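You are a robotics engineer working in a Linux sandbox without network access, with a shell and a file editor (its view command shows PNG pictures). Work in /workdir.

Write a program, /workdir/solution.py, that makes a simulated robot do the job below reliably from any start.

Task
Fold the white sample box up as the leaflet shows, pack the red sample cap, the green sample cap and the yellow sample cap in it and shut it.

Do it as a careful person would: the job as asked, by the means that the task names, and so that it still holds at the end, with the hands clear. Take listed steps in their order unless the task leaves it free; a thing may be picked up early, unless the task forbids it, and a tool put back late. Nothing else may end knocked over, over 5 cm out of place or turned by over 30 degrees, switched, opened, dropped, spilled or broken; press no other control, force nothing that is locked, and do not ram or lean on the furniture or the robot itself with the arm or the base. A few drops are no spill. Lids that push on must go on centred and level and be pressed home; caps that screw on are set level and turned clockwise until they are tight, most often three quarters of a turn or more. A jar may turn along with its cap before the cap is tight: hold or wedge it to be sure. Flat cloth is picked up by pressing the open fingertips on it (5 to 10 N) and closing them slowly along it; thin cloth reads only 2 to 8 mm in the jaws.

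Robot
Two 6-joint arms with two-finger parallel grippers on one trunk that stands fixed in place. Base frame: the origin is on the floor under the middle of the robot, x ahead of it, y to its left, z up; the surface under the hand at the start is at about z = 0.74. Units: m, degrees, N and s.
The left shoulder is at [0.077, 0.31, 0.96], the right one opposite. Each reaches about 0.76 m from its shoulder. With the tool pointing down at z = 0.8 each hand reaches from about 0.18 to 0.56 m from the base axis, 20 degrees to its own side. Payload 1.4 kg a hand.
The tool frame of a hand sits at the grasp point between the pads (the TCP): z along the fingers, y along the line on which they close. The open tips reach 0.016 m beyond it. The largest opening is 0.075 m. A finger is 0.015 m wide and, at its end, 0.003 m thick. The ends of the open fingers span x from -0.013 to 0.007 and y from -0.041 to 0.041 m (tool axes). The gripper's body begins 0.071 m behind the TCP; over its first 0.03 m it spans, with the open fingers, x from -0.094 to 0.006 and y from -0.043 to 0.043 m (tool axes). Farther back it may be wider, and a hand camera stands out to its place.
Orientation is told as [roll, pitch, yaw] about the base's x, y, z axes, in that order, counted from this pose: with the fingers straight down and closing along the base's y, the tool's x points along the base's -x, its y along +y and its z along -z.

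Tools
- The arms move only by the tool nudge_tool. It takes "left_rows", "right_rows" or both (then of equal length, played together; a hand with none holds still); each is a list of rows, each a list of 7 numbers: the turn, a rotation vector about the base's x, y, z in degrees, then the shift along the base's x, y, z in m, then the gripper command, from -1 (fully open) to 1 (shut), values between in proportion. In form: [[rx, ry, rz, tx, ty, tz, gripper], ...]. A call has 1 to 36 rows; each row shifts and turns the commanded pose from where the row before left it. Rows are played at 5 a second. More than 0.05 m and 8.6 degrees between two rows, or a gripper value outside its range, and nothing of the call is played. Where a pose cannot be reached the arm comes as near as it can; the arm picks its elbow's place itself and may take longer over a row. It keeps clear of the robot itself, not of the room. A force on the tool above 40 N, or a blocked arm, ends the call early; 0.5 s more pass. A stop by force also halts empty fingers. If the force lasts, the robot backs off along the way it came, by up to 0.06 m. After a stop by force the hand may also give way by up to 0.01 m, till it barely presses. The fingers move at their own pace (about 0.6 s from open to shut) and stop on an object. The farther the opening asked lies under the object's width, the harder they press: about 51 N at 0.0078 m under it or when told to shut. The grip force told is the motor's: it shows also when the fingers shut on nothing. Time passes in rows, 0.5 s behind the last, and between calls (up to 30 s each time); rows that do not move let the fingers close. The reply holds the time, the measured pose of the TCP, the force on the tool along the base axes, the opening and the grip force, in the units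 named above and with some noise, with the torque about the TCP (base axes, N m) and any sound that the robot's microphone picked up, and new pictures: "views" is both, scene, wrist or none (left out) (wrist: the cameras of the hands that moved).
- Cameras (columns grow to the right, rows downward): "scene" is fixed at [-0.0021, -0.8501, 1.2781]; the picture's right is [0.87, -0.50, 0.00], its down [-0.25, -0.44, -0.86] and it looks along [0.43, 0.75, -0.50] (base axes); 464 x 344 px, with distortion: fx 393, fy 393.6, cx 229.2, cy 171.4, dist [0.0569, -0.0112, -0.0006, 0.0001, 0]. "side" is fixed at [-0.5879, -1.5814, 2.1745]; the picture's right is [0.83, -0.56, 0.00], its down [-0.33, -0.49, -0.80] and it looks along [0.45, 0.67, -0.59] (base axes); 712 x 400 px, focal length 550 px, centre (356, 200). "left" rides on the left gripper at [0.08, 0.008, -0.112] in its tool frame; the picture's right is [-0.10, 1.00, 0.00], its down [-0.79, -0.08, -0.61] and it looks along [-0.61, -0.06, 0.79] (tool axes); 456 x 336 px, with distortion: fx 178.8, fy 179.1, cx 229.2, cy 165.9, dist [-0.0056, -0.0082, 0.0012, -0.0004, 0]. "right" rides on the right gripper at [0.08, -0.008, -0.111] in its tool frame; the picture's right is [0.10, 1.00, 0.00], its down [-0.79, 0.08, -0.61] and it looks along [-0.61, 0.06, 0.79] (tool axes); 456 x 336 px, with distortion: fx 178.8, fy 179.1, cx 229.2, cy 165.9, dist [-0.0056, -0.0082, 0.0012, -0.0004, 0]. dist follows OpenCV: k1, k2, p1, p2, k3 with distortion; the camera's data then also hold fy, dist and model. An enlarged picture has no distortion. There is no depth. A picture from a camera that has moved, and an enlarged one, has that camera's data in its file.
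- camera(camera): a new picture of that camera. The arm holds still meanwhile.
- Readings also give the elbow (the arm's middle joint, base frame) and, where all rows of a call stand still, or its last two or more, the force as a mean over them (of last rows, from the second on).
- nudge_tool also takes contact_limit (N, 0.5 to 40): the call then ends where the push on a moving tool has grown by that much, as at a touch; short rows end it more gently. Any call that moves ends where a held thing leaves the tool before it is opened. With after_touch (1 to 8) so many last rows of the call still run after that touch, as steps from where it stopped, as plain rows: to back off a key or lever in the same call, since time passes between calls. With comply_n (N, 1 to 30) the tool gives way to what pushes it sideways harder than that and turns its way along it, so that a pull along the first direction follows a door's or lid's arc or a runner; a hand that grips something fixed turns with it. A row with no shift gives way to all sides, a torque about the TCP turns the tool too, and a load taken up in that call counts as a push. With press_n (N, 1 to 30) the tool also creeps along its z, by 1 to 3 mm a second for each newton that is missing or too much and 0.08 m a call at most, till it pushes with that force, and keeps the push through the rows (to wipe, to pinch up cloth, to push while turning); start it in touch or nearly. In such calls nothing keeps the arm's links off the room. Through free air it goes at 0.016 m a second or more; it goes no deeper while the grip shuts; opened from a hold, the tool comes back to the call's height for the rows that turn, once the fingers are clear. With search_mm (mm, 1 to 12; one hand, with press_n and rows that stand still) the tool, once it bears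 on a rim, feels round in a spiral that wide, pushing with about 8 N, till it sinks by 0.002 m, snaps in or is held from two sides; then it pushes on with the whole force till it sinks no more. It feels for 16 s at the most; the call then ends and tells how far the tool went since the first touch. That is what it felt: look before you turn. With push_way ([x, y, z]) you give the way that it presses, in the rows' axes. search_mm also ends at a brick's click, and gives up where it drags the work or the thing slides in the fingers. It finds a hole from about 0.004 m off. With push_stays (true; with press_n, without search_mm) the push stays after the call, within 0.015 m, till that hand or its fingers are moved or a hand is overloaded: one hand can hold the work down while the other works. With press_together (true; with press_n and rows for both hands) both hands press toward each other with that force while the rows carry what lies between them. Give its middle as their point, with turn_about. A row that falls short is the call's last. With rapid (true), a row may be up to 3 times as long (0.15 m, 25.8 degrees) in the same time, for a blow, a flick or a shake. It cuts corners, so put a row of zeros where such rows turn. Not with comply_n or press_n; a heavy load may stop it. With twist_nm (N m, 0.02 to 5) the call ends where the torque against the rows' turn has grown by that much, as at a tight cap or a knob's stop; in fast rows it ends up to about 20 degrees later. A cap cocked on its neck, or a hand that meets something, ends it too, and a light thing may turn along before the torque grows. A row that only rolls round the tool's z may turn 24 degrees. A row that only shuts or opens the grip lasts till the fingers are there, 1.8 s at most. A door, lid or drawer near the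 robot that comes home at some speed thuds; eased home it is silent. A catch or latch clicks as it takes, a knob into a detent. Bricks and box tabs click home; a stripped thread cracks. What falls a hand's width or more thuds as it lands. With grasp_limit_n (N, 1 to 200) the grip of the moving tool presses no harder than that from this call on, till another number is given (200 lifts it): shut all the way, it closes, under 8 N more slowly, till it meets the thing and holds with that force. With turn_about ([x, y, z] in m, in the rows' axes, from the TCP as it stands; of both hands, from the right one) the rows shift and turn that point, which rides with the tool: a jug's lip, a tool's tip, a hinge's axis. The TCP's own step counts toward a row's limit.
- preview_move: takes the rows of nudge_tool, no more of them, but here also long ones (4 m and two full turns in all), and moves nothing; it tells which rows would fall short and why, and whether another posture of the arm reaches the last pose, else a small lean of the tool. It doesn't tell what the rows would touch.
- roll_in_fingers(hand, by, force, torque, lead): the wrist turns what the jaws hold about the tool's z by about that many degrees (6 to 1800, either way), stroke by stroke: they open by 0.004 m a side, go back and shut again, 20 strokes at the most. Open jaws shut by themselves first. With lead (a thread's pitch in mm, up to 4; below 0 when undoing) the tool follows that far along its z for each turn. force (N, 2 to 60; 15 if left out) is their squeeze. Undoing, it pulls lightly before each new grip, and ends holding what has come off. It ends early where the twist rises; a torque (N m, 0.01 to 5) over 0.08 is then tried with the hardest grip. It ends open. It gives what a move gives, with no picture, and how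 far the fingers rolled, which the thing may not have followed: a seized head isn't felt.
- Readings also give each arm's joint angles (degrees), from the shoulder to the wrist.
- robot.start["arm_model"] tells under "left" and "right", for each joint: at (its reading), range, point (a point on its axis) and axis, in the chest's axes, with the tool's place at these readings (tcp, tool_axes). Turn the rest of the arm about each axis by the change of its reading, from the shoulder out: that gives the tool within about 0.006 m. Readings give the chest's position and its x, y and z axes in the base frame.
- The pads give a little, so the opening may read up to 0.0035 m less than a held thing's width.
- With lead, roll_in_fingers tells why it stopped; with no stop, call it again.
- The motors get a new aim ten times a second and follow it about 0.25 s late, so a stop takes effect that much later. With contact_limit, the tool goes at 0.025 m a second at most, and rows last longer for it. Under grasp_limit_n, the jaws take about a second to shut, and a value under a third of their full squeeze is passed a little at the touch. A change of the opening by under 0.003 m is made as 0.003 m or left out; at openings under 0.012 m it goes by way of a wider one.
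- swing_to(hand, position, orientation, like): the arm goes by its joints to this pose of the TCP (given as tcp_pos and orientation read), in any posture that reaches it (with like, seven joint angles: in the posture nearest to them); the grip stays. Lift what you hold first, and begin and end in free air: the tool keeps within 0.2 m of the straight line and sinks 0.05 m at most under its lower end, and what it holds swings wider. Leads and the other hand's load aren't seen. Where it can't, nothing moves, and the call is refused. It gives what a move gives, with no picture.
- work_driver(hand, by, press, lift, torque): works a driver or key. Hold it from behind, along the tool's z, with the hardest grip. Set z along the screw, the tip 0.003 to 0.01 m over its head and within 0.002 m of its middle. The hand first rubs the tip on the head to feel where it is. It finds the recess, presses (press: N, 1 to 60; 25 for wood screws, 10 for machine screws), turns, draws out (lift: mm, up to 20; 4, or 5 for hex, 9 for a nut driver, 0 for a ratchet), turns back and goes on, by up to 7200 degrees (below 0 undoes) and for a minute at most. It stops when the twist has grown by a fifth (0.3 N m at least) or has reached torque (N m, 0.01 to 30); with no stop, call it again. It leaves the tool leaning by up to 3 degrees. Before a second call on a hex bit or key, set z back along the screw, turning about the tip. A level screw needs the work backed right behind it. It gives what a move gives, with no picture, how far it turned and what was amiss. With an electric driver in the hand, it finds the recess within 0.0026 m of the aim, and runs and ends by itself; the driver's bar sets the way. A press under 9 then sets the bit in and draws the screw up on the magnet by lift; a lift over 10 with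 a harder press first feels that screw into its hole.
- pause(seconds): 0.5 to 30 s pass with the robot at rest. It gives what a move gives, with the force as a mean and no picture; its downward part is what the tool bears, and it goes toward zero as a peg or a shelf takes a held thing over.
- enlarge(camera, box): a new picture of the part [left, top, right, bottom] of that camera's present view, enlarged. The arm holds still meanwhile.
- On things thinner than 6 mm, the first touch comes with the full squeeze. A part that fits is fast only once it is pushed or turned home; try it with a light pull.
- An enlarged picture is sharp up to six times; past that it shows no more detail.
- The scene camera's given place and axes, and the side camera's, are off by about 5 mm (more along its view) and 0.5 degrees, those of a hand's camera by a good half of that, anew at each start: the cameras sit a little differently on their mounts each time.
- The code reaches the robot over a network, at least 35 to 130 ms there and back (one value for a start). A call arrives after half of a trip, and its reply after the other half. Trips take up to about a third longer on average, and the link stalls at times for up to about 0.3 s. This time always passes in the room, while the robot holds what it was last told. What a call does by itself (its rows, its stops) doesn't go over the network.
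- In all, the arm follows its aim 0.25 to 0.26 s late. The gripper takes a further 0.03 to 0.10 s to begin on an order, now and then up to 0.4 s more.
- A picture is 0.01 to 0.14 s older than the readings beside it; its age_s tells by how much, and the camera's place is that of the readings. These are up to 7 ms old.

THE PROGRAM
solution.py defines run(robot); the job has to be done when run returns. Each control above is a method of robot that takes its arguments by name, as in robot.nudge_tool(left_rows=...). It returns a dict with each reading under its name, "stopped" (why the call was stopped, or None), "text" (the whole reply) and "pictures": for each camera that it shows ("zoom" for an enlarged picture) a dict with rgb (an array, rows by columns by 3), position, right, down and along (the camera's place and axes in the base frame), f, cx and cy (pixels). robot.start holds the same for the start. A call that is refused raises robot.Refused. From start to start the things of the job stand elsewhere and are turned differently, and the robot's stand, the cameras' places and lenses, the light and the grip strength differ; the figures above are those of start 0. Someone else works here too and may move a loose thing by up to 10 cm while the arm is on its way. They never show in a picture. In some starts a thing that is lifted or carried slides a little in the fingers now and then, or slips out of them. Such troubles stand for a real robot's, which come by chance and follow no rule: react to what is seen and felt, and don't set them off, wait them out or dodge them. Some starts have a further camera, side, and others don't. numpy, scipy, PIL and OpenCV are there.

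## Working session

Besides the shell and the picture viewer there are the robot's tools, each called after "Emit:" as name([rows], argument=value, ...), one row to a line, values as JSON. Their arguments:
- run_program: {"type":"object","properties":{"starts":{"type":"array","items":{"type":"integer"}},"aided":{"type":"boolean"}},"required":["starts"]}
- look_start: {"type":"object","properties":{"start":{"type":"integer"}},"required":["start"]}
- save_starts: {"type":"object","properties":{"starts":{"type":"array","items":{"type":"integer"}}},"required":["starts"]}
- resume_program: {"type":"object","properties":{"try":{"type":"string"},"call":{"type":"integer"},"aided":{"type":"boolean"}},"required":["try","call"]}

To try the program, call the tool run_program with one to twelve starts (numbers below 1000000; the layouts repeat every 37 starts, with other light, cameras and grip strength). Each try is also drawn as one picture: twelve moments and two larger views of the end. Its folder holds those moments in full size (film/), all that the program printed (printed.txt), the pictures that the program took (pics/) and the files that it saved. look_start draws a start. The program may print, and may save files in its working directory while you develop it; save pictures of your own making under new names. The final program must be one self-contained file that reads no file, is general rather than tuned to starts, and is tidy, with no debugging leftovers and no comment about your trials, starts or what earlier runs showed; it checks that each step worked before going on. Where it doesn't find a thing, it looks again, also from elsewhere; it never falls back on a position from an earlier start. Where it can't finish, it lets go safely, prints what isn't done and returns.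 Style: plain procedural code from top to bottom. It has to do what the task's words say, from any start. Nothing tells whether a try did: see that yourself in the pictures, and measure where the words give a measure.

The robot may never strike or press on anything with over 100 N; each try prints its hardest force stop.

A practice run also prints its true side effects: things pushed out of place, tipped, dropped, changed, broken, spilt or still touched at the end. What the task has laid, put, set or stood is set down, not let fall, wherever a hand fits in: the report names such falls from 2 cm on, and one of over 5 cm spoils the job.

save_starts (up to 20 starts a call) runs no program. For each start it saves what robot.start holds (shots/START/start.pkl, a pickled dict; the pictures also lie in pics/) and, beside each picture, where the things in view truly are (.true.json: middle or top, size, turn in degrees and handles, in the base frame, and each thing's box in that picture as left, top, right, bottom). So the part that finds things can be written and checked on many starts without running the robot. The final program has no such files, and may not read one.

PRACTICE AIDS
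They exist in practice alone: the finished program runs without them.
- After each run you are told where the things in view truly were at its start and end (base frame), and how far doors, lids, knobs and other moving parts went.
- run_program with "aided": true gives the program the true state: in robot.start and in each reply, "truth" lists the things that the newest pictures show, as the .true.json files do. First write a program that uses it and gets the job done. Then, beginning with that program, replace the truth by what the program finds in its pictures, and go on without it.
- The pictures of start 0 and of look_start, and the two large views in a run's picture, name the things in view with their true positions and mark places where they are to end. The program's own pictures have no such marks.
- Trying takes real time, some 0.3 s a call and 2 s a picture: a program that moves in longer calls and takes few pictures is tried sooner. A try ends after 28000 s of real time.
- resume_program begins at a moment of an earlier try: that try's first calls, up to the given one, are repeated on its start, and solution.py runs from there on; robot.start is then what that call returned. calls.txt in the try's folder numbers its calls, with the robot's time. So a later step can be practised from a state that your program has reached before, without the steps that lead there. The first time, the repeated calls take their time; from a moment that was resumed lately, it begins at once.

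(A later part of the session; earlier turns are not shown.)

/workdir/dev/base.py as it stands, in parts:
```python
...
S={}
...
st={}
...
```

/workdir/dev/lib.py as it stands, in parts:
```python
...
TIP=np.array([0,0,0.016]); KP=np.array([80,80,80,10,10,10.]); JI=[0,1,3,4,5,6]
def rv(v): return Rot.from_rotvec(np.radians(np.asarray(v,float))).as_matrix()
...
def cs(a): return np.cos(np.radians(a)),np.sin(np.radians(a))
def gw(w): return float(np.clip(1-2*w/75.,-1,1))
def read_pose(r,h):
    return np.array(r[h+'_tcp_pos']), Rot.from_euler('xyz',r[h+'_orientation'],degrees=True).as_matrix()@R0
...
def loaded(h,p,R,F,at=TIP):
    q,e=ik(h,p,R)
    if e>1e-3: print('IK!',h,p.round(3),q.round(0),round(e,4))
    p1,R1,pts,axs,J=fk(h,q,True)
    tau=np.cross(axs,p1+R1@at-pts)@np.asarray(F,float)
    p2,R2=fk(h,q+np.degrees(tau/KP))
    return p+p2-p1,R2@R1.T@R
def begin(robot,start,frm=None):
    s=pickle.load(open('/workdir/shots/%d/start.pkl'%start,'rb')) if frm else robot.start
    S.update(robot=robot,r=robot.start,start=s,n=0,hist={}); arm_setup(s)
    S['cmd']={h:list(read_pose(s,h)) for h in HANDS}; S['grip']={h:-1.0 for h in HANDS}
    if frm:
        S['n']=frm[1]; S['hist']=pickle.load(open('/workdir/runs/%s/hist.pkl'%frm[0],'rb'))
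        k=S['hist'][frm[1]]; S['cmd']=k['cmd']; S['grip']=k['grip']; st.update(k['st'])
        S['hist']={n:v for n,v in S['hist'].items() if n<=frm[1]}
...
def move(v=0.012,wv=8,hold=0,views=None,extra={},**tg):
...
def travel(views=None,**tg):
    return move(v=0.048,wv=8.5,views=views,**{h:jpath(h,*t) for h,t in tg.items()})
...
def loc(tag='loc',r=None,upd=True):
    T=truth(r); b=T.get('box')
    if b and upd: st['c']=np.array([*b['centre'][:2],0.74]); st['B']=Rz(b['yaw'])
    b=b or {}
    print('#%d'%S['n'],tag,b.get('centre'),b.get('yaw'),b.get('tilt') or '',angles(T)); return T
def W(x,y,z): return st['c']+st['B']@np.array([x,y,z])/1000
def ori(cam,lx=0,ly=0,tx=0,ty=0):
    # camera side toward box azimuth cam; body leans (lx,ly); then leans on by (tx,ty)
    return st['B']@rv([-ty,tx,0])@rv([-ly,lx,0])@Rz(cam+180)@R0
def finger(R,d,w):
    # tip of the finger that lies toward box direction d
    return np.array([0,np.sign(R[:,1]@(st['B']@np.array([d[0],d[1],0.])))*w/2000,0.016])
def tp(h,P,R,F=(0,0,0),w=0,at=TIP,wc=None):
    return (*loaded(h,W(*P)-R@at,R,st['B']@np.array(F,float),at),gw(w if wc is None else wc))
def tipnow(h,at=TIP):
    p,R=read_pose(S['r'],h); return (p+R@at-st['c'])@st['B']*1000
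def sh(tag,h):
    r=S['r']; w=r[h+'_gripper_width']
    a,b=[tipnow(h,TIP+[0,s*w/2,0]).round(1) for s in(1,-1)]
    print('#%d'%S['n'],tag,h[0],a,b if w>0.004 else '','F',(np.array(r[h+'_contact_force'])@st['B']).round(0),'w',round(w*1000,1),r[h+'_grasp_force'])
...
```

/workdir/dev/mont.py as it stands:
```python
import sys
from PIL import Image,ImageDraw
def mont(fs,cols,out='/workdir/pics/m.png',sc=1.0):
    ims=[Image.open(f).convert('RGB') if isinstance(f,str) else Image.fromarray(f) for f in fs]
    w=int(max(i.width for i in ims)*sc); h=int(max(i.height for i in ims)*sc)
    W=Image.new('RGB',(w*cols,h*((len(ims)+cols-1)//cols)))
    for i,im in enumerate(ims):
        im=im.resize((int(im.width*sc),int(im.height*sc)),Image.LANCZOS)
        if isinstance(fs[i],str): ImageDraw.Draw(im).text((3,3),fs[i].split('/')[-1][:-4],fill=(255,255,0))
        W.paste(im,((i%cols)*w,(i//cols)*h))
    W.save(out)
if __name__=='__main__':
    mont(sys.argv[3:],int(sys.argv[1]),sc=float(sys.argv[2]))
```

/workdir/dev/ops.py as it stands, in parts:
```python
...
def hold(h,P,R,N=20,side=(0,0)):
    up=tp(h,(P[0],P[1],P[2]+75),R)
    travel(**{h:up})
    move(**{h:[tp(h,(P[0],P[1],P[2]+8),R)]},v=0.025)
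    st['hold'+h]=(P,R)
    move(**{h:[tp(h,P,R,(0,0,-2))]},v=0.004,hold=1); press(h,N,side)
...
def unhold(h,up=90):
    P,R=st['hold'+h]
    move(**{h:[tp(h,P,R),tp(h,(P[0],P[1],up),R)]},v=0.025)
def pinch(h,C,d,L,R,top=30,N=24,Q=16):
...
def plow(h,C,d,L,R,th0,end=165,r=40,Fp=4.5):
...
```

View /workdir/pics/leaf.png

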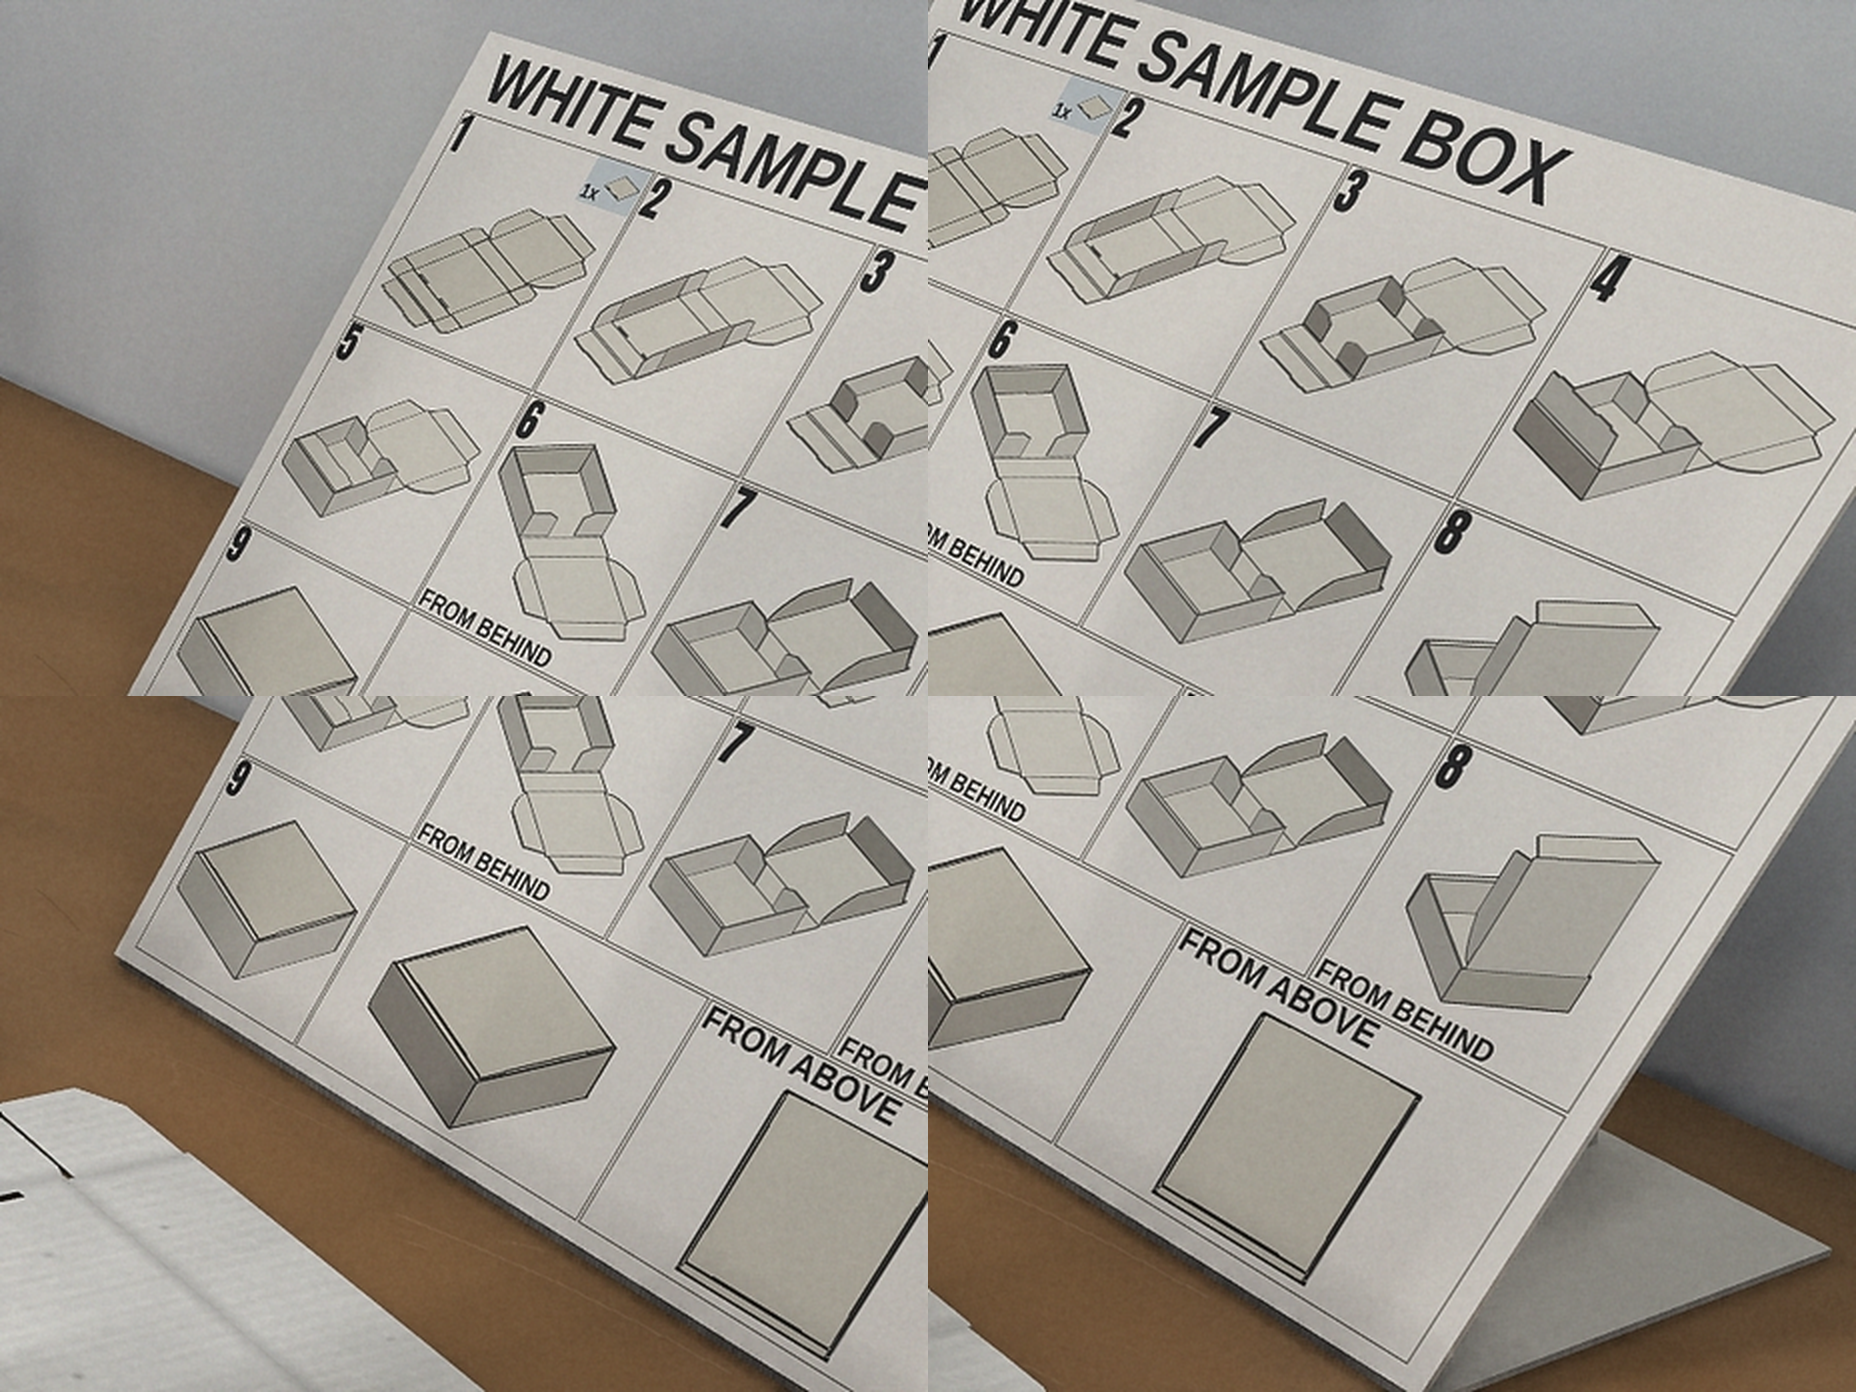

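```bash
cd /workdir; python3 dev/mont.py 2 1.0 runs/025_start2/pics/025_zoom.png runs/025_start2/pics/027_zoom.png; cat runs/025_start2/calls.txt | cut -c1-150; cat shots/2/pics/000_side.true.json | head -c 5000
```

```text
1 3.1 s nudge_tool
2 4.3 s nudge_tool
3 6.0 s nudge_tool
4 7.5 s nudge_tool
5 14.5 s nudge_tool
6 17.2 s nudge_tool
7 18.4 s nudge_tool
8 20.1 s nudge_tool
9 20.2 s enlarge
10 21.7 s nudge_tool
11 24.4 s nudge_tool
12 25.6 s nudge_tool
13 27.7 s nudge_tool
14 29.5 s nudge_tool
15 30.8 s nudge_tool
16 32.8 s nudge_tool
17 35.7 s nudge_tool
18 38.8 s nudge_tool
19 38.9 s enlarge
20 41.2 s nudge_tool
21 41.3 s enlarge
{"time_s": 0.0, "things": [{"name": "white sample box", "centre": [0.409, -0.18, 0.741], "size": [0.173, 0.183, 0.003], "yaw": 172.0, "tilt": 0, "foot_top_z": [0.74, 0.743], "box": [354, 202, 425, 242]}, {"name": "red sample cap", "centre": [0.278, 0.177, 0.753], "size": [0.058, 0.058, 0.026], "yaw": 145.0, "tilt": 0, "foot_top_z": [0.74, 0.766], "box": [313, 169, 318, 182]}, {"name": "white sample box inside", "top": [0.409, -0.182, 0.743], "size": [0.146, 0.146], "yaw": 172.0}, {"name": "green sample cap", "centre": [0.496, 0.147, 0.753], "size": [0.058, 0.058, 0.026], "yaw": 28.0, "tilt": 0, "foot_top_z": [0.74, 0.766], "box": [360, 160, 376, 173]}, {"name": "yellow sample cap", "centre": [0.381, 0.129, 0.753], "size": [0.058, 0.058, 0.026], "yaw": 1.0, "tilt": 0, "foot_top_z": [0.74, 0.766], "box": [333, 168, 349, 183]}, {"name": "white sample box right side", "centre": [0.298, -0.164, 0.741], "moves": "turns", "axis": [0.14, 0.99, 0.0], "pivot": [0.324, -0.168, 0.741], "now": 0.0, "shut_open": [90.0, 0.0], "box": [339, 211, 371, 245]}, {"name": "white sample box right front ear", "centre": [0.315, -0.048, 0.741], "handles": [[0.322, -0.026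, 0.741]], "moves": "turns", "axis": [0.99, -0.14, 0.0], "pivot": [0.31, -0.077, 0.741], "now": -0.0, "shut_open": [90.0, 0.0], "box": [337, 201, 353, 213]}, {"name": "white sample box front wall", "centre": [0.426, -0.064, 0.741], "moves": "turns", "axis": [0.99, -0.14, 0.0], "pivot": [0.422, -0.089, 0.741], "now": -0.0, "shut_open": [90.0, 0.0], "box": [349, 194, 403, 210]}, {"name": "white sample box right back ear", "centre": [0.282, -0.28, 0.741], "handles": [[0.283, -0.302, 0.741]], "moves": "turns", "axis": [-0.99, 0.14, 0.0], "pivot": [0.285, -0.251, 0.741], "now": 0.0, "shut_open": [90.0, 0.0], "box": [356, 242, 376, 257]}, {"name": "purple paste jar", "centre": [0.235, 0.345, 0.759], "size": [0.033, 0.033, 0.038], "yaw": -90.0, "tilt": 0, "foot_top_z": [0.74, 0.778], "box": [278, 150, 287, 163]}, {"name": "white sample box inner wall", "centre": [0.434, -0.007, 0.741], "handles": [[0.436, 0.01, 0.741]], "moves": "turns", "axis": [0.99, -0.14, 0.0], "pivot": [0.43, -0.032, 0.741], "now": 0.0, "shut_open": [90.0, 0.0], "box": [347, 186, 396, 201]}, {"name": "white sample box wall top", "centre": [0.43, -0.035, 0.741], "moves": "turns", "axis": [0.99, -0.14, 0.0], "pivot": [0.429, -0.039, 0.741], "now": -0.0, "shut_open": [90.0, 0.0], "box": [350, 193, 397, 202]}, {"name": "white sample box back wall", "centre": [0.393, -0.296, 0.741], "moves": "turns", "axis": [-0.99, 0.14, 0.0], "pivot": [0.396, -0.271, 0.741], "now": -0.0, "shut_open": [90.0, 0.0], "box": [371, 233, 431, 253]}, {"name": "white sample box left side", "centre": [0.52, -0.196, 0.741], "moves": "turns", "axis": [-0.14, -0.99, 0.0], "pivot": [0.495, -0.192, 0.741], "now": 0.0, "shut_open": [90.0, 0.0], "box": [404, 200, 439, 232]}, {"name": "teal box", "centre": [0.42, 0.43, 0.767], "size": [0.215,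 0.275, 0.054], "yaw": -90.0, "tilt": 0, "foot_top_z": [0.74, 0.794], "box": [279, 116, 356, 156]}, {"name": "white sample box left front ear", "centre": [0.537, -0.08, 0.741], "handles": [[0.53, -0.056, 0.741]], "moves": "turns", "axis": [0.99, -0.14, 0.0], "pivot": [0.533, -0.109, 0.741], "now": -0.0, "shut_open": [90.0, 0.0], "box": [398, 191, 417, 202]}]}
```

View /workdir/pics/m.png

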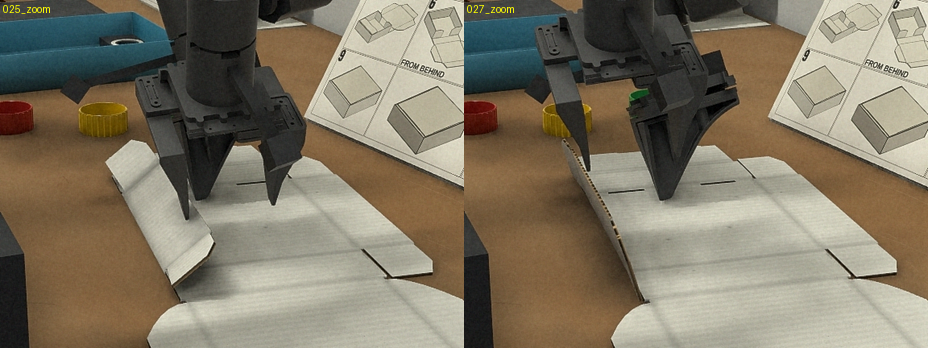

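```bash
cd /workdir; cat >> dev/ops.py <<'EOF'
def earpt(sx,sy,ths,phi,s,r,off):
    c,sn=cs(ths); e=np.array([sx*c,0,sn]); n=np.array([-sx*sn,0,c]); Y=np.array([0,sy,0.])
    c,sn=cs(phi); u=c*Y+sn*n; m=-sn*Y+c*n
    return np.array([sx*86.4,sy*88.2,1.5])+s*e+r*u-off*m,m
def ear(h,sx,sy,ths,Rf,end=150,F=1.5,s=30,r=38):
    def pose(phi,off=6,F=0,up=0,r=r):
        P,m=earpt(sx,sy,ths,phi,s,r,off); return tp(h,P+[0,0,up],Rf(phi),F*m)
    travel(**{h:pose(0,20,up=55)})
    move(**{h:[pose(0,20)]+[pose(a,6,F) for a in np.linspace(0,end,16)]},v=0.015,hold=1); sh('ear',h); loc('over',upd=False)
    move(**{h:[pose(a) for a in np.linspace(end-15,80,4)]+[pose(70,up=55)]},v=0.02); return loc('back')
EOF
cat > dev/e10.py <<'EOF'
def run(robot):
    begin(robot,2,('025_start2',21))
    unhold('left',60); move(left=[tp('left',(0,-130,90),ori(0,14,-20))],v=0.03)
    move(right=[tp('right',(-60,45,80),ori(90),w=75)],v=0.03)
    pinch('right',(-86.4,45),(-1,0),51.6,ori(90)); T=loc('pinched')
    RB=ori(90,0,20,-5,0)
    move(right=[tp('right',(-110,45,35),RB,w=75)])
    hold('left',(5,-45,3),ori(0,14,-20),18,(-2,2))
    plow('right',(-86.4,45),(-1,0),51.6,RB,T['left side']['now'],end=180)
    T=loc()
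    ear('right',-1,1,T['left side']['now'],lambda a:ori(90,0,10))
    ear('right',1,1,T['right side']['now'],lambda a:ori(90,0,10))
EOF
cat dev/lib.py dev/ops.py dev/e10.py > solution.py
```

```text
(no output)
```

Emit:
resume_program(try="025_start2", call=21, aided=true)

```text
start 2: the program ran to its end; ended at 107 s after 35 calls; force stops 0; side effects: sample carton is still touched; picture: runs/026_start2/film.png
truly, at the start (base frame, m): white sample box middle [0.409, -0.18, 0.741], turned 172.0 degrees; red sample cap middle [0.278, 0.177, 0.753], turned 145.0 degrees; white sample box inside top [0.409, -0.182, 0.743], turned 172.0 degrees; green sample cap middle [0.496, 0.147, 0.753], turned 28.0 degrees; yellow sample cap middle [0.381, 0.129, 0.753], turned 1.0 degrees; white sample box right side middle [0.298, -0.164, 0.741], turned to 0.0 degrees (shut 90.0, open 0.0); white sample box right front ear middle [0.315, -0.048, 0.741], turned to -0.0 degrees (shut 90.0, open 0.0); white sample box front wall middle [0.426, -0.064, 0.741], turned to -0.0 degrees (shut 90.0, open 0.0); white sample box right back ear middle [0.282, -0.28, 0.741], turned to 0.0 degrees (shut 90.0, open 0.0); purple paste jar middle [0.235, 0.345, 0.759], turned -90.0 degrees; white sample box inner wall middle [0.434, -0.007, 0.741], turned to 0.0 degrees (shut 90.0, open 0.0); white sample box wall top middle [0.43, -0.035, 0.741], turned to -0.0 degrees (shut 90.0, open 0.0); white sample box back wall middle [0.393, -0.296, 0.741], turned to -0.0 degrees (shut 90.0, open 0.0); white sample box left side middle [0.52, -0.196, 0.741], turned to 0.0 degrees (shut 90.0, open 0.0); teal box middle [0.42, 0.43, 0.767], turned -90.0 degrees; white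 sample box left front ear middle [0.537, -0.08, 0.741], turned to -0.0 degrees (shut 90.0, open 0.0)
truly, at the end (base frame, m): white sample box middle [0.38, -0.179, 0.741], turned 162.0 degrees; red sample cap middle [0.278, 0.177, 0.753], turned 145.0 degrees; white sample box inside top [0.379, -0.181, 0.743], turned 162.0 degrees; green sample cap middle [0.496, 0.147, 0.753], turned 28.0 degrees; yellow sample cap middle [0.381, 0.129, 0.753], turned 1.0 degrees; white sample box front wall middle [0.416, -0.068, 0.742], turned to 0.1 degrees (shut 90.0, open 0.0); white sample box wall top middle [0.425, -0.04, 0.742], turned to 1.1 degrees (shut 90.0, open 0.0); white sample box right back ear middle [0.253, -0.261, 0.766], turned to -2.8 degrees (shut 90.0, open 0.0); white sample box right front ear middle [0.326, -0.038, 0.766], turned to -3.2 degrees (shut 90.0, open 0.0); white sample box right side middle [0.291, -0.15, 0.766], turned to 73.7 degrees (shut 90.0, open 0.0); white sample box back wall middle [0.343, -0.291, 0.741], turned to -0.0 degrees (shut 90.0, open 0.0); white sample box inner wall middle [0.434, -0.013, 0.743], turned to 1.1 degrees (shut 90.0, open 0.0); white sample box left front ear middle [0.511, -0.099, 0.763], turned to -1.1 degrees (shut 90.0, open 0.0); white sample box left side middle [0.474, -0.21, 0.764], turned to 60.3 degrees (shut 90.0, open 0.0); white sample box lid middle [0.308, -0.397, 0.741], turned to -0.0 degrees (shut 90.0, open 0.0); white sample box left back ear middle [0.437, -0.321, 0.764], turned to 0.5 degrees (shut 90.0, open 0.0)
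truly, parts that move: white sample box right side turns from 90 (shut) to 0 (open) degrees: 0 at the start, 0 to 142.3 on the way, 73.7 at the end; white sample box right front ear turns from 90 (shut) to 0 (open) degrees: -0 at the start, -15.8 to -0 on the way, -3.2 at the end; white sample box front wall turns from 90 (shut) to 0 (open) degrees: -0 at the start, -0 to 2.4 on the way, 0.1 at the end; white sample box right back ear turns from 90 (shut) to 0 (open) degrees: 0 at the start, -15.8 to 0 on the way, -2.8 at the end; white sample box inner wall turns from 90 (shut) to 0 (open) degrees: 0 at the start, 0 to 1.1 on the way, 1.1 at the end; white sample box wall top turns from 90 (shut) to 0 (open) degrees: -0 at the start, -0 to 3 on the way, 1.1 at the end; white sample box back wall turns from 90 (shut) to 0 (open) degrees: -0 at the start, -2.2 to 0.1 on the way, -0 at the end; white sample box left side turns from 90 (shut) to 0 (open) degrees: 0 at the start, 0 to 94 on the way, 60.3 at the end
#28 down r [-67.3  42.9   1.6] [-141.7   43.6   -1.5] F [ 1. -1. 23.] w 74.5 0.0
#29 close r [-69.7  42.6   1.5] [-139.4   43.2   -1.5] F [ 1. -1. 23.] w 69.8 11.1
#30 lift r [-72.4  42.6  -0.4] [-115.    43.    23.2] F [ 0. -1. 21.] w 48.6 0.2
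#33 pinched [0.405, -0.181, 0.741] 173.0  ls=17 rfe=-3 rs=73 rbe=-3
#38 hold l [  9.3 -50.1   1.9]  F [ 2. -2. 18.] w 0.0 40.6
#40 pre r [-55.2  44.8  11.2] [-129.6   44.8    3. ] F [-7.  0.  1.] w 74.9 2.6
#41 half r [-7.5 51.  48.2] [-82.   52.2  40.3] F [-5.  1.  2.] w 74.9 2.3
#42 plow r [-2.5 46.8 12.6] [-77.3  46.9  14.7] F [-3. -1.  3.] w 74.9 1.5
#43 over [0.4, -0.183, 0.741] 171.0  ls=92 rs=73 rfe=-3 rbe=-3
#45 back [0.398, -0.184, 0.741] 169.0  ls=50 rs=73 rfe=-3 rbe=-3
#46 loc [0.398, -0.184, 0.741] 169.0  ls=50 rs=73 rfe=-3 rbe=-3
#48 ear r [-110.2   87.6   42.1]  F [-2.  7. -2.] w 2.5 19.4
#49 over [0.416, -0.17, 0.744] -180.0 1 lbe=14 fw=1 bw=-2 rs=73 rfe=-3 ls=94
#51 back [0.393, -0.183, 0.76] 169.0 7 fw=2 wt=3 rs=73 rfe=-3 bw=-2 ls=87 iw=1 l=-1
STOP stopped in row 8 (right hand): the held thing left the tool; the commanded pose is now the measured one
#53 ear r [88.8 58.5 32.4]  F [ 0. -0.  1.] w 0.0 43.0
#54 over [0.38, -0.179, 0.741] 162.0  rbe=-3 rs=74 wt=1 rfe=-3 iw=1 lfe=-1 ls=60
#56 back [0.38, -0.179, 0.741] 162.0  wt=1 rbe=-3 rfe=-3 rs=74 iw=1 lfe=-1 ls=60
```

```bash
cd /workdir; ls runs/026_start2/pics | grep png; python3 dev/mont.py 3 0.9 $(ls runs/026_start2/pics/*zoom.png)
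```

```text
028_zoom.png
044_zoom.png
056_zoom.png
059_zoom.png
060_zoom.png
064_zoom.png
066_zoom.png
070_zoom.png
072_zoom.png
```

View /workdir/pics/m.png

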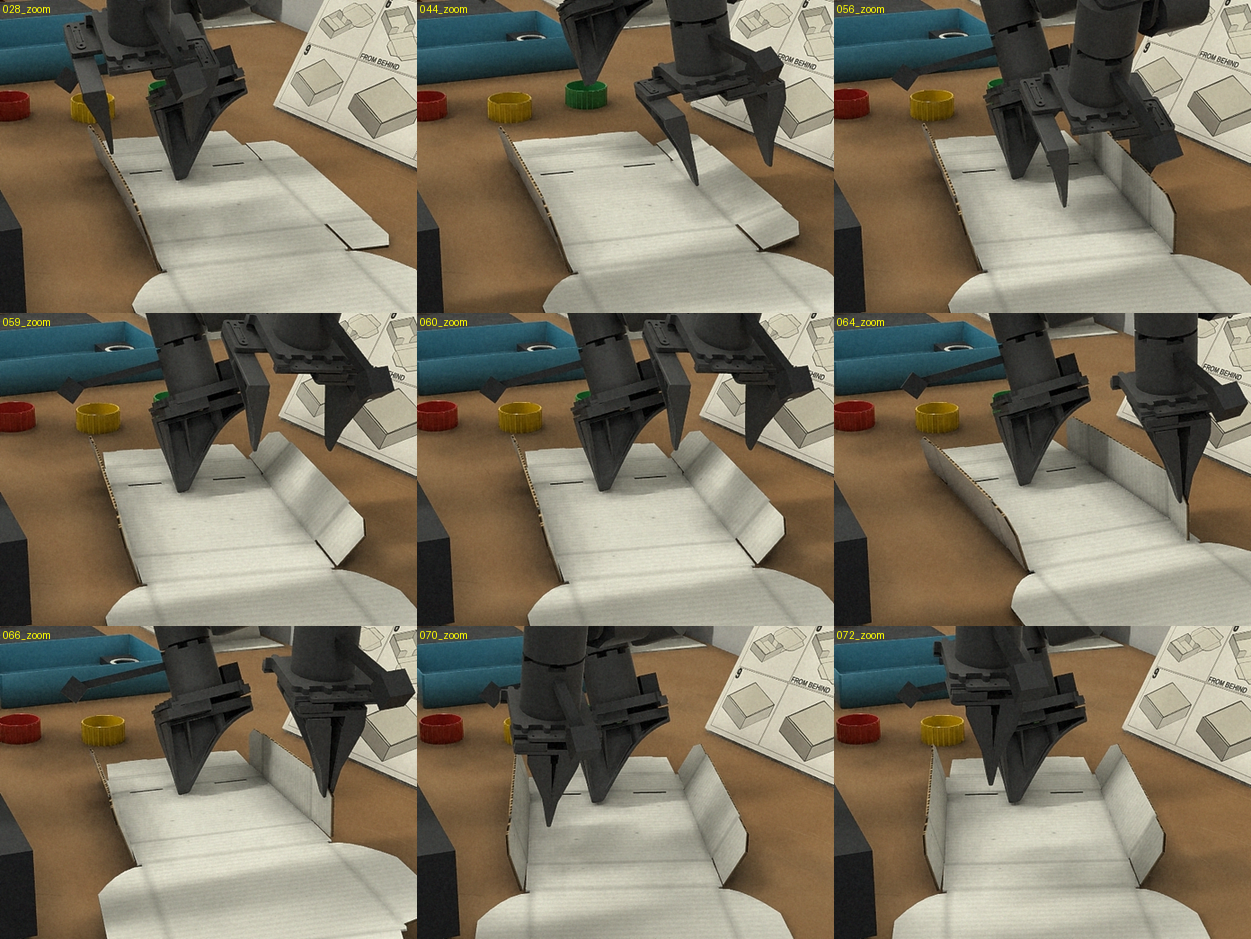

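```bash
cd /workdir; cat > dev/ops.py <<'EOF'
UP=np.array([0,0,1.])
def other(h): return 'left' if h=='right' else 'right'
def reset(h): st['b'+h]=np.zeros(3); st['w'+h]=np.zeros(3)
def aim(h,P,R,F=(0,0,0),w=0,at=TIP,wc=None):
    p,Rr,g=tp(h,P,R,F,w,at,wc)
    return p+st.get('b'+h,0),rv(st.get('w'+h,np.zeros(3)))@Rr,g
def learn(h,P,R,at=TIP,mask=(1,1,1),cap=0.08,rot=True,gain=1):
    e=(np.array(P,float)-tipnow(h,at)); 
    b=st.get('b'+h,0)+gain*st['B']@(e*mask)/1000
    if rot:
        Rm=read_pose(S['r'],h)[1]; w=gain*np.degrees(Rot.from_matrix(R@Rm.T).as_rotvec())
        st['w'+h]=st.get('w'+h,0)+w; b=b-np.cross(np.radians(w),R@at)
    st['b'+h]=b*min(1,cap/np.linalg.norm(b)); return e
def settle(h,P,R,w=0,at=TIP,tol=1.5,v=0.025,n=3):
    for i in range(n):
        move(**{h:[aim(h,P,R,w=w,at=at)]},v=v,hold=1)
        e=learn(h,P,R,at,gain=1 if i==0 else 0.7)
        if np.linalg.norm(e)<tol: break
def hold(h,P,R,N=18,side=(0,0),w=0):
    reset(h)
    travel(**{h:tp(h,(P[0],P[1],P[2]+75),R,w=w)})
    move(**{h:[tp(h,(P[0],P[1],P[2]+8),R,w=w)]},v=0.025)
    st['hold'+h]=(P,R,w,N)
    move(**{h:[tp(h,P,R,(0,0,-2),w)]},v=0.004,hold=1)
    move(**{h:[holdpose(h,side)]},v=0.025,hold=1); sh('hold',h)
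    st['hp'+h]=W(*tipnow(h)); st['hc']=st['c'].copy()
def holdpose(h,side):
    P,R,w,N=st['hold'+h]; return tp(h,P,R,(*side[:2],-N),w)
def follow(h):
    d=W(*tipnow(h))-st['hp'+h]; d[2]=0; st['c']=st['c']+d; st['hp'+h]=st['hp'+h]+d
def unhold(h,up=90):
    P,R,w,N=st['hold'+h]
    move(**{h:[tp(h,P,R,w=w),tp(h,(P[0],P[1],up),R,w=w)]},v=0.025)
def pinch(h,C,d,L,R,top=30,N=24,Q=16):
    C=np.array([*C,0.]); d=np.array([*d,0.]); B=st['B']
    def pose(x,z,a,w,F=0,wc=None,f=0):
        Rr=B@rv(a*np.cross(d,UP))@B.T@R; at=finger(R,-d,w)
        p=W(*(C+x*d+z*UP))-Rr@at
        return (*loaded(h,p,Rr,[0,0,-F],at*[1,1-2*f,1]),gw(w if wc is None else wc))
    w0=min(75,L+26); x=L+6-w0; a=-2.5
    travel(**{h:pose(x,70,a,w0)})
    move(**{h:[pose(x,10,a,w0)]},v=0.025)
    move(**{h:[pose(x,3,a,w0,2,f=.5)]},v=0.003,hold=1)
    move(**{h:[pose(x,3,a,w0,N,f=.3)]},v=0.02,hold=1); sh('down',h)
    move(**{h:[pose(x,3,a,w0,N,0,f=.3)]},hold=7,extra=dict(grasp_limit_n=Q)); sh('close',h)
    w=S['r'][h+'_gripper_width']*1000; x=(tipnow(h,finger(R,-d,w))-C)@d
    move(**{h:[pose(x,3,a,w-max(a,0)*0.1,N,0) for a in np.linspace(-1,top,9)]},wv=5,v=0.03,hold=1); sh('lift',h)
    ok=S['r'][h+'_grasp_force']>3
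    move(**{h:[pose(x,3,top,w,6,75)]},v=0.04,hold=1)
    move(**{h:[pose(x-8,12,top,w,0,75),pose(x-8,30,10,75)]},v=0.02)
    return ok
def plow(h,C,d,L,R,th0,end=165,r=42,Fp=4.5,w=75,cap=0.08):
    C=np.array([*C,0.]); d=np.array([*d,0.]); o=other(h)
    at=finger(R,d,w); reset(h)
    def pt(x,z): return C+x*d+z*UP
    def pose(x,z,F=(0,0,0)): return aim(h,pt(x,z),R,F,w,at)
    c,s=cs(th0); z0=3; buy=L*s-z0
    move(**{h:[pose(L*c+10,L*s+14)]},v=0.02)
    settle(h,pt(L*c+8,z0+1),R,w,at,v=0.012,n=2)
    move(**{h:[pose(L*c+3*s,z0,-5*d)],o:[holdpose(o,4*d)]},v=0.012,hold=1); sh('pre',h); follow(o)
    def arc(th):
        c,s=cs(th); n=-s*d+c*UP; e=c*d+s*UP
        if th<=90: x=L*c+3*s; z=L*s-np.interp(th,[th0,90],[buy,L-r])+3*(1-c)
        else: x=r*c+3*s; z=3+r*s-3*c
        return x,z,Fp*n*min(1,(th-th0)/25)-e*np.interp(th,[th0,70],[5,0])
    T=[th0,50,75,95]+list(np.arange(110,end,15))+[end]
    for a,b in zip(T,T[1:]):
        P=[pose(*arc(t)) for t in np.linspace(a,b,2+int((b-a)/8))[1:]]; x,z,F=arc(b)
        move(**{h:P,o:[holdpose(o,-0.8*F)]},v=0.02,hold=1); follow(o)
        e=learn(h,pt(x,z),R,at,cap=cap); print(b,e.round(0),end=' ')
    print(); sh('plow',h); loc('over',upd=False); reset(h)
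    move(**{h:[pose(r*cs(a)[0]+3,3+r*cs(a)[1]+3) for a in np.linspace(end-15,90,5)]+[pose(15,r+5),pose(20,80)],o:[holdpose(o,(0,0))]},v=0.02); return loc('back')
def earpt(sx,sy,ths,phi,s,r,off):
    c,sn=cs(ths); e=np.array([sx*c,0,sn]); n=np.array([-sx*sn,0,c]); Y=np.array([0,sy,0.])
    c,sn=cs(phi); u=c*Y+sn*n; m=-sn*Y+c*n
    return np.array([sx*86.4,sy*88.2,1.5])+s*e+r*u-off*m,m
def ear(h,sx,sy,ths,Rf,end=150,F=1.5,s=30,r=38):
    reset(h); o=other(h)
    def pose(phi,off=6,F=0,up=0,r=r):
        P,m=earpt(sx,sy,ths,phi,s,r,off); return aim(h,P+[0,0,up],Rf(phi),F*m)
    travel(**{h:pose(0,20,up=55)})
    settle(h,earpt(sx,sy,ths,0,s,r,20)[0],Rf(0),n=2)
    T=np.linspace(0,end,6)
    for a,b in zip(T,T[1:]):
        move(**{h:[pose(t,6,F) for t in np.linspace(a,b,4)[1:]]},v=0.015,hold=1); follow(o)
        e=learn(h,earpt(sx,sy,ths,b,s,r,6)[0],Rf(b),cap=0.04); print(b,e.round(0),end=' ')
    print(); sh('ear',h); loc('over',upd=False); reset(h)
    move(**{h:[pose(a) for a in np.linspace(end-15,80,4)]+[pose(70,up=55)]},v=0.02); return loc('back')
EOF
cat > dev/e10.py <<'EOF'
def run(robot):
    begin(robot,2,('026_start2',33)); T=loc()
    RB=ori(90,0,20,-5,0)
    move(right=[tp('right',(-110,45,35),RB,w=75)])
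    hold('left',(5,-45,3),ori(0,14,-20),18,(0,2))
    T=plow('right',(-86.4,45),(-1,0),51.6,RB,T['left side']['now'],end=160)
    ear('right',-1,1,T['left side']['now'],lambda a:ori(90,0,10))
    ear('right',1,1,T['right side']['now'],lambda a:ori(90,0,10))
EOF
cat dev/lib.py dev/ops.py dev/e10.py > solution.py
```

```text
(no output)
```

Emit:
resume_program(try="026_start2", call=33, aided=true)

```text
start 2: the program ran to its end; ended at 126 s after 43 calls; force stops 0; side effects: sample carton is still touched; sample carton left dust is still touched; sample carton right side is still touched; sample carton right back ear is still touched; sample carton left back ear is still touched; sample carton left front ear is still touched; picture: runs/027_start2/film.png
truly, at the start (base frame, m): white sample box middle [0.409, -0.18, 0.741], turned 172.0 degrees; red sample cap middle [0.278, 0.177, 0.753], turned 145.0 degrees; white sample box inside top [0.409, -0.182, 0.743], turned 172.0 degrees; green sample cap middle [0.496, 0.147, 0.753], turned 28.0 degrees; yellow sample cap middle [0.381, 0.129, 0.753], turned 1.0 degrees; white sample box right side middle [0.298, -0.164, 0.741], turned to 0.0 degrees (shut 90.0, open 0.0); white sample box right front ear middle [0.315, -0.048, 0.741], turned to -0.0 degrees (shut 90.0, open 0.0); white sample box front wall middle [0.426, -0.064, 0.741], turned to -0.0 degrees (shut 90.0, open 0.0); white sample box right back ear middle [0.282, -0.28, 0.741], turned to 0.0 degrees (shut 90.0, open 0.0); purple paste jar middle [0.235, 0.345, 0.759], turned -90.0 degrees; white sample box inner wall middle [0.434, -0.007, 0.741], turned to 0.0 degrees (shut 90.0, open 0.0); white sample box wall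 top middle [0.43, -0.035, 0.741], turned to -0.0 degrees (shut 90.0, open 0.0); white sample box back wall middle [0.393, -0.296, 0.741], turned to -0.0 degrees (shut 90.0, open 0.0); white sample box left side middle [0.52, -0.196, 0.741], turned to 0.0 degrees (shut 90.0, open 0.0); teal box middle [0.42, 0.43, 0.767], turned -90.0 degrees; white sample box left front ear middle [0.537, -0.08, 0.741], turned to -0.0 degrees (shut 90.0, open 0.0)
truly, at the end (base frame, m): white sample box middle [0.279, -0.086, 0.768], turned 122.0 degrees; red sample cap middle [0.278, 0.177, 0.753], turned 145.0 degrees; white sample box inside top [0.277, -0.087, 0.77], turned 122.0 degrees; green sample cap middle [0.496, 0.147, 0.753], turned 28.0 degrees; yellow sample cap middle [0.384, 0.15, 0.753], turned 7.0 degrees; white sample box left back ear middle [0.243, -0.23, 0.82], turned to -43.6 degrees (shut 90.0, open 0.0); white sample box left side middle [0.325, -0.157, 0.813], turned to 78.1 degrees (shut 90.0, open 0.0); white sample box left front ear middle [0.425, -0.096, 0.805], turned to -1.5 degrees (shut 90.0, open 0.0); white sample box front wall middle [0.378, -0.025, 0.761], turned to 2.1 degrees (shut 90.0, open 0.0); white sample box wall top middle [0.403, -0.01, 0.761], turned to 1.1 degrees (shut 90.0, open 0.0); white sample box inner wall middle [0.427, 0.006, 0.761], turned to 1.2 degrees (shut 90.0, open 0.0); white sample box left lid wing middle [0.136, -0.295, 0.788], turned to 0.1 degrees (shut 90.0, open 0.0); white sample box back wall middle [0.179, -0.148, 0.774], turned to -5.5 degrees (shut 90.0, open 0.0); white sample box right side middle [0.226, -0.001, 0.77], turned to 64.3 degrees (shut 90.0, open 0.0); white sample box right front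 ear middle [0.325, 0.061, 0.761], turned to -2.2 degrees (shut 90.0, open 0.0); white sample box lid middle [0.086, -0.21, 0.766], turned to -3.1 degrees (shut 90.0, open 0.0)
truly, parts that move: white sample box right side turns from 90 (shut) to 0 (open) degrees: 0 at the start, 0 to 74 on the way, 64.3 at the end; white sample box right front ear turns from 90 (shut) to 0 (open) degrees: -0 at the start, -2.8 to -0 on the way, -2.2 at the end; white sample box front wall turns from 90 (shut) to 0 (open) degrees: -0 at the start, -0 to 2.5 on the way, 2.1 at the end; white sample box right back ear turns from 90 (shut) to 0 (open) degrees: 0 at the start, -2.8 to 0 on the way, -2.8 at the end; white sample box inner wall turns from 90 (shut) to 0 (open) degrees: 0 at the start, 0 to 1.3 on the way, 1.2 at the end; white sample box wall top turns from 90 (shut) to 0 (open) degrees: -0 at the start, -0 to 6.9 on the way, 1.1 at the end; white sample box back wall turns from 90 (shut) to 0 (open) degrees: -0 at the start, -5.5 to 4.9 on the way, -5.5 at the end; white sample box left side turns from 90 (shut) to 0 (open) degrees: 0 at the start, 0 to 135.6 on the way, 78.1 at the end
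#34 loc [0.405, -0.181, 0.741] 173.0  ls=17 rfe=-3 rs=73 rbe=-3
#39 hold l [ 10.8 -49.2   1.7]  F [-0. -2. 18.] w 0.0 41.5
#43 pre r [-55.7  44.4  10.1] [-130.1   44.4    1.3] F [-5. -1.  1.] w 74.9 1.5
50 [-5. -3.  8.] 75 [-8. -3.  2.] 95 [-3. -3.  3.] 110 [ 4. -2.  0.] 125 [ 8. -2. -4.] 140 [ 7.  0. -5.] 155 [ 6.  3. -4.] 160 [ 9.  3. -5.] 
#51 plow r [18.  42.5 28.8] [-56.8  41.9  25.1] F [-3.  1.  5.] w 74.9 1.5
#52 over [0.404, -0.181, 0.741] 173.0  ls=136 lbe=-2 rs=73 rfe=-3 lfe=-2 rbe=-3
#54 back [0.404, -0.181, 0.741] 173.0  ls=73 rs=73 lbe=-1 rfe=-3 lfe=-1 rbe=-3
30.0 [ 5. -0.  4.] 60.0 [ 17. -10.   2.] 90.0 [ 22. -27.   1.] 120.0 [ 28. -38.  -0.] REACH 62 right hand out of reach, approached as far as the arm can row 3 (row 3: the arm would meet the other arm; short by 0.01 m and 1.0 degrees)
150.0 [ 23. -48.  -3.] 
#62 ear r [-93.5 106.   40.1]  F [-8. 12. -6.] w 2.9 19.0
#63 over [0.39, -0.136, 0.745] 179.0 2 lbe=8 fw=2 bw=-2 rs=73 rfe=-3 ls=95 lfe=-1 l=-1
#65 back [0.36, -0.149, 0.762] 166.0 9 lbe=-6 fw=2 wt=7 rs=73 bw=-2 rfe=-3 ls=91 lfe=-1 l=-1
STOP stopped in row 6 (left hand): the arm was blocked; the commanded pose is now the measured one
REACH 68 right hand out of reach, approached as far as the arm can row 1 (row 1: the arm would meet the robot's body; short by 0.008 m and 1.0 degr
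30.0 [ 6. 17.  3.] 60.0 [-28. -15.   6.] 90.0 [-9. -8.  1.] 120.0 [-4. -3.  2.] 150.0 [  9. -16.  -1.] 
#73 ear r [64.6 74.1 37.7]  F [-2.  3.  1.] w 2.5 16.2
#74 over [0.288, -0.052, 0.743] 125.0 1 lbe=-39 ls=90 lfe=-1 wt=1 iw=1 rs=73 l=-1 rfe=-2
#76 back [0.279, -0.086, 0.768] 122.0 13 lbe=-44 ls=78 lfe=-2 fw=2 wt=1 iw=1 bw=-6 rs=64 rfe=-2 l=-3
```

```bash
cd /workdir; python3 - <<'EOF'
s=open('dev/ops.py').read()
s=s.replace("""    T=[th0,50,75,95]+list(np.arange(110,end,15))+[end]
""","""    T=[th0,50,75,95,115,135]
""")
s=s.replace("""    print(); sh('plow',h); loc('over',upd=False); reset(h)
""","""    print()
    for Fn in Fs:
        x,z,F=arc(end); F=F/Fp*Fn; reset(h)
        move(**{h:[pose(x,z,F)],o:[holdpose(o,-0.8*F)]},v=0.012,hold=1); follow(o); sh('plow',h); loc('over',upd=False)
""")
s=s.replace("w=75,cap=0.08):","w=75,cap=0.08,Fs=(14,)):")
s=s.replace("""    move(**{h:[pose(x-8,12,top,w,0,75),pose(x-8,30,10,75)]},v=0.02)""","""    move(**{h:[pose(x-8,12,top,w,0,75),pose(x-8,30,10,75)]},v=0.02,extra=dict(grasp_limit_n=200))""")
s=s.replace("""    travel(**{h:pose(0,20,up=55)})
""","""    travel(**{h:pose(0,20,up=55)}); move(**{h:[pose(0,20,up=55)]},hold=3,extra=dict(grasp_limit_n=200))
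""")
s=s.replace("""cap=0.04); print(b,e.round(0),end=' ')
""","""cap=0.04); print(b,e.round(0),end=' ')
        if np.linalg.norm(e)>25: loc(); raise SystemExit
""")
open('dev/ops.py','w').write(s)
EOF
cat > dev/e10.py <<'EOF'
def run(robot):
    begin(robot,2,('026_start2',33)); T=loc()
    RB=ori(90,0,20,-5,0)
    move(right=[tp('right',(-110,45,35),RB,w=75)])
    hold('left',(5,-45,3),ori(0,14,-20),18,(0,2))
    T=plow('right',(-86.4,45),(-1,0),51.6,RB,T['left side']['now'],end=150,Fs=(10,15,20))
    ear('right',-1,1,T['left side']['now'],lambda a:ori(90,0,10))
    ear('right',1,1,T['right side']['now'],lambda a:ori(90,0,10))
EOF
cat dev/lib.py dev/ops.py dev/e10.py > solution.py
```

```text
(no output)
```

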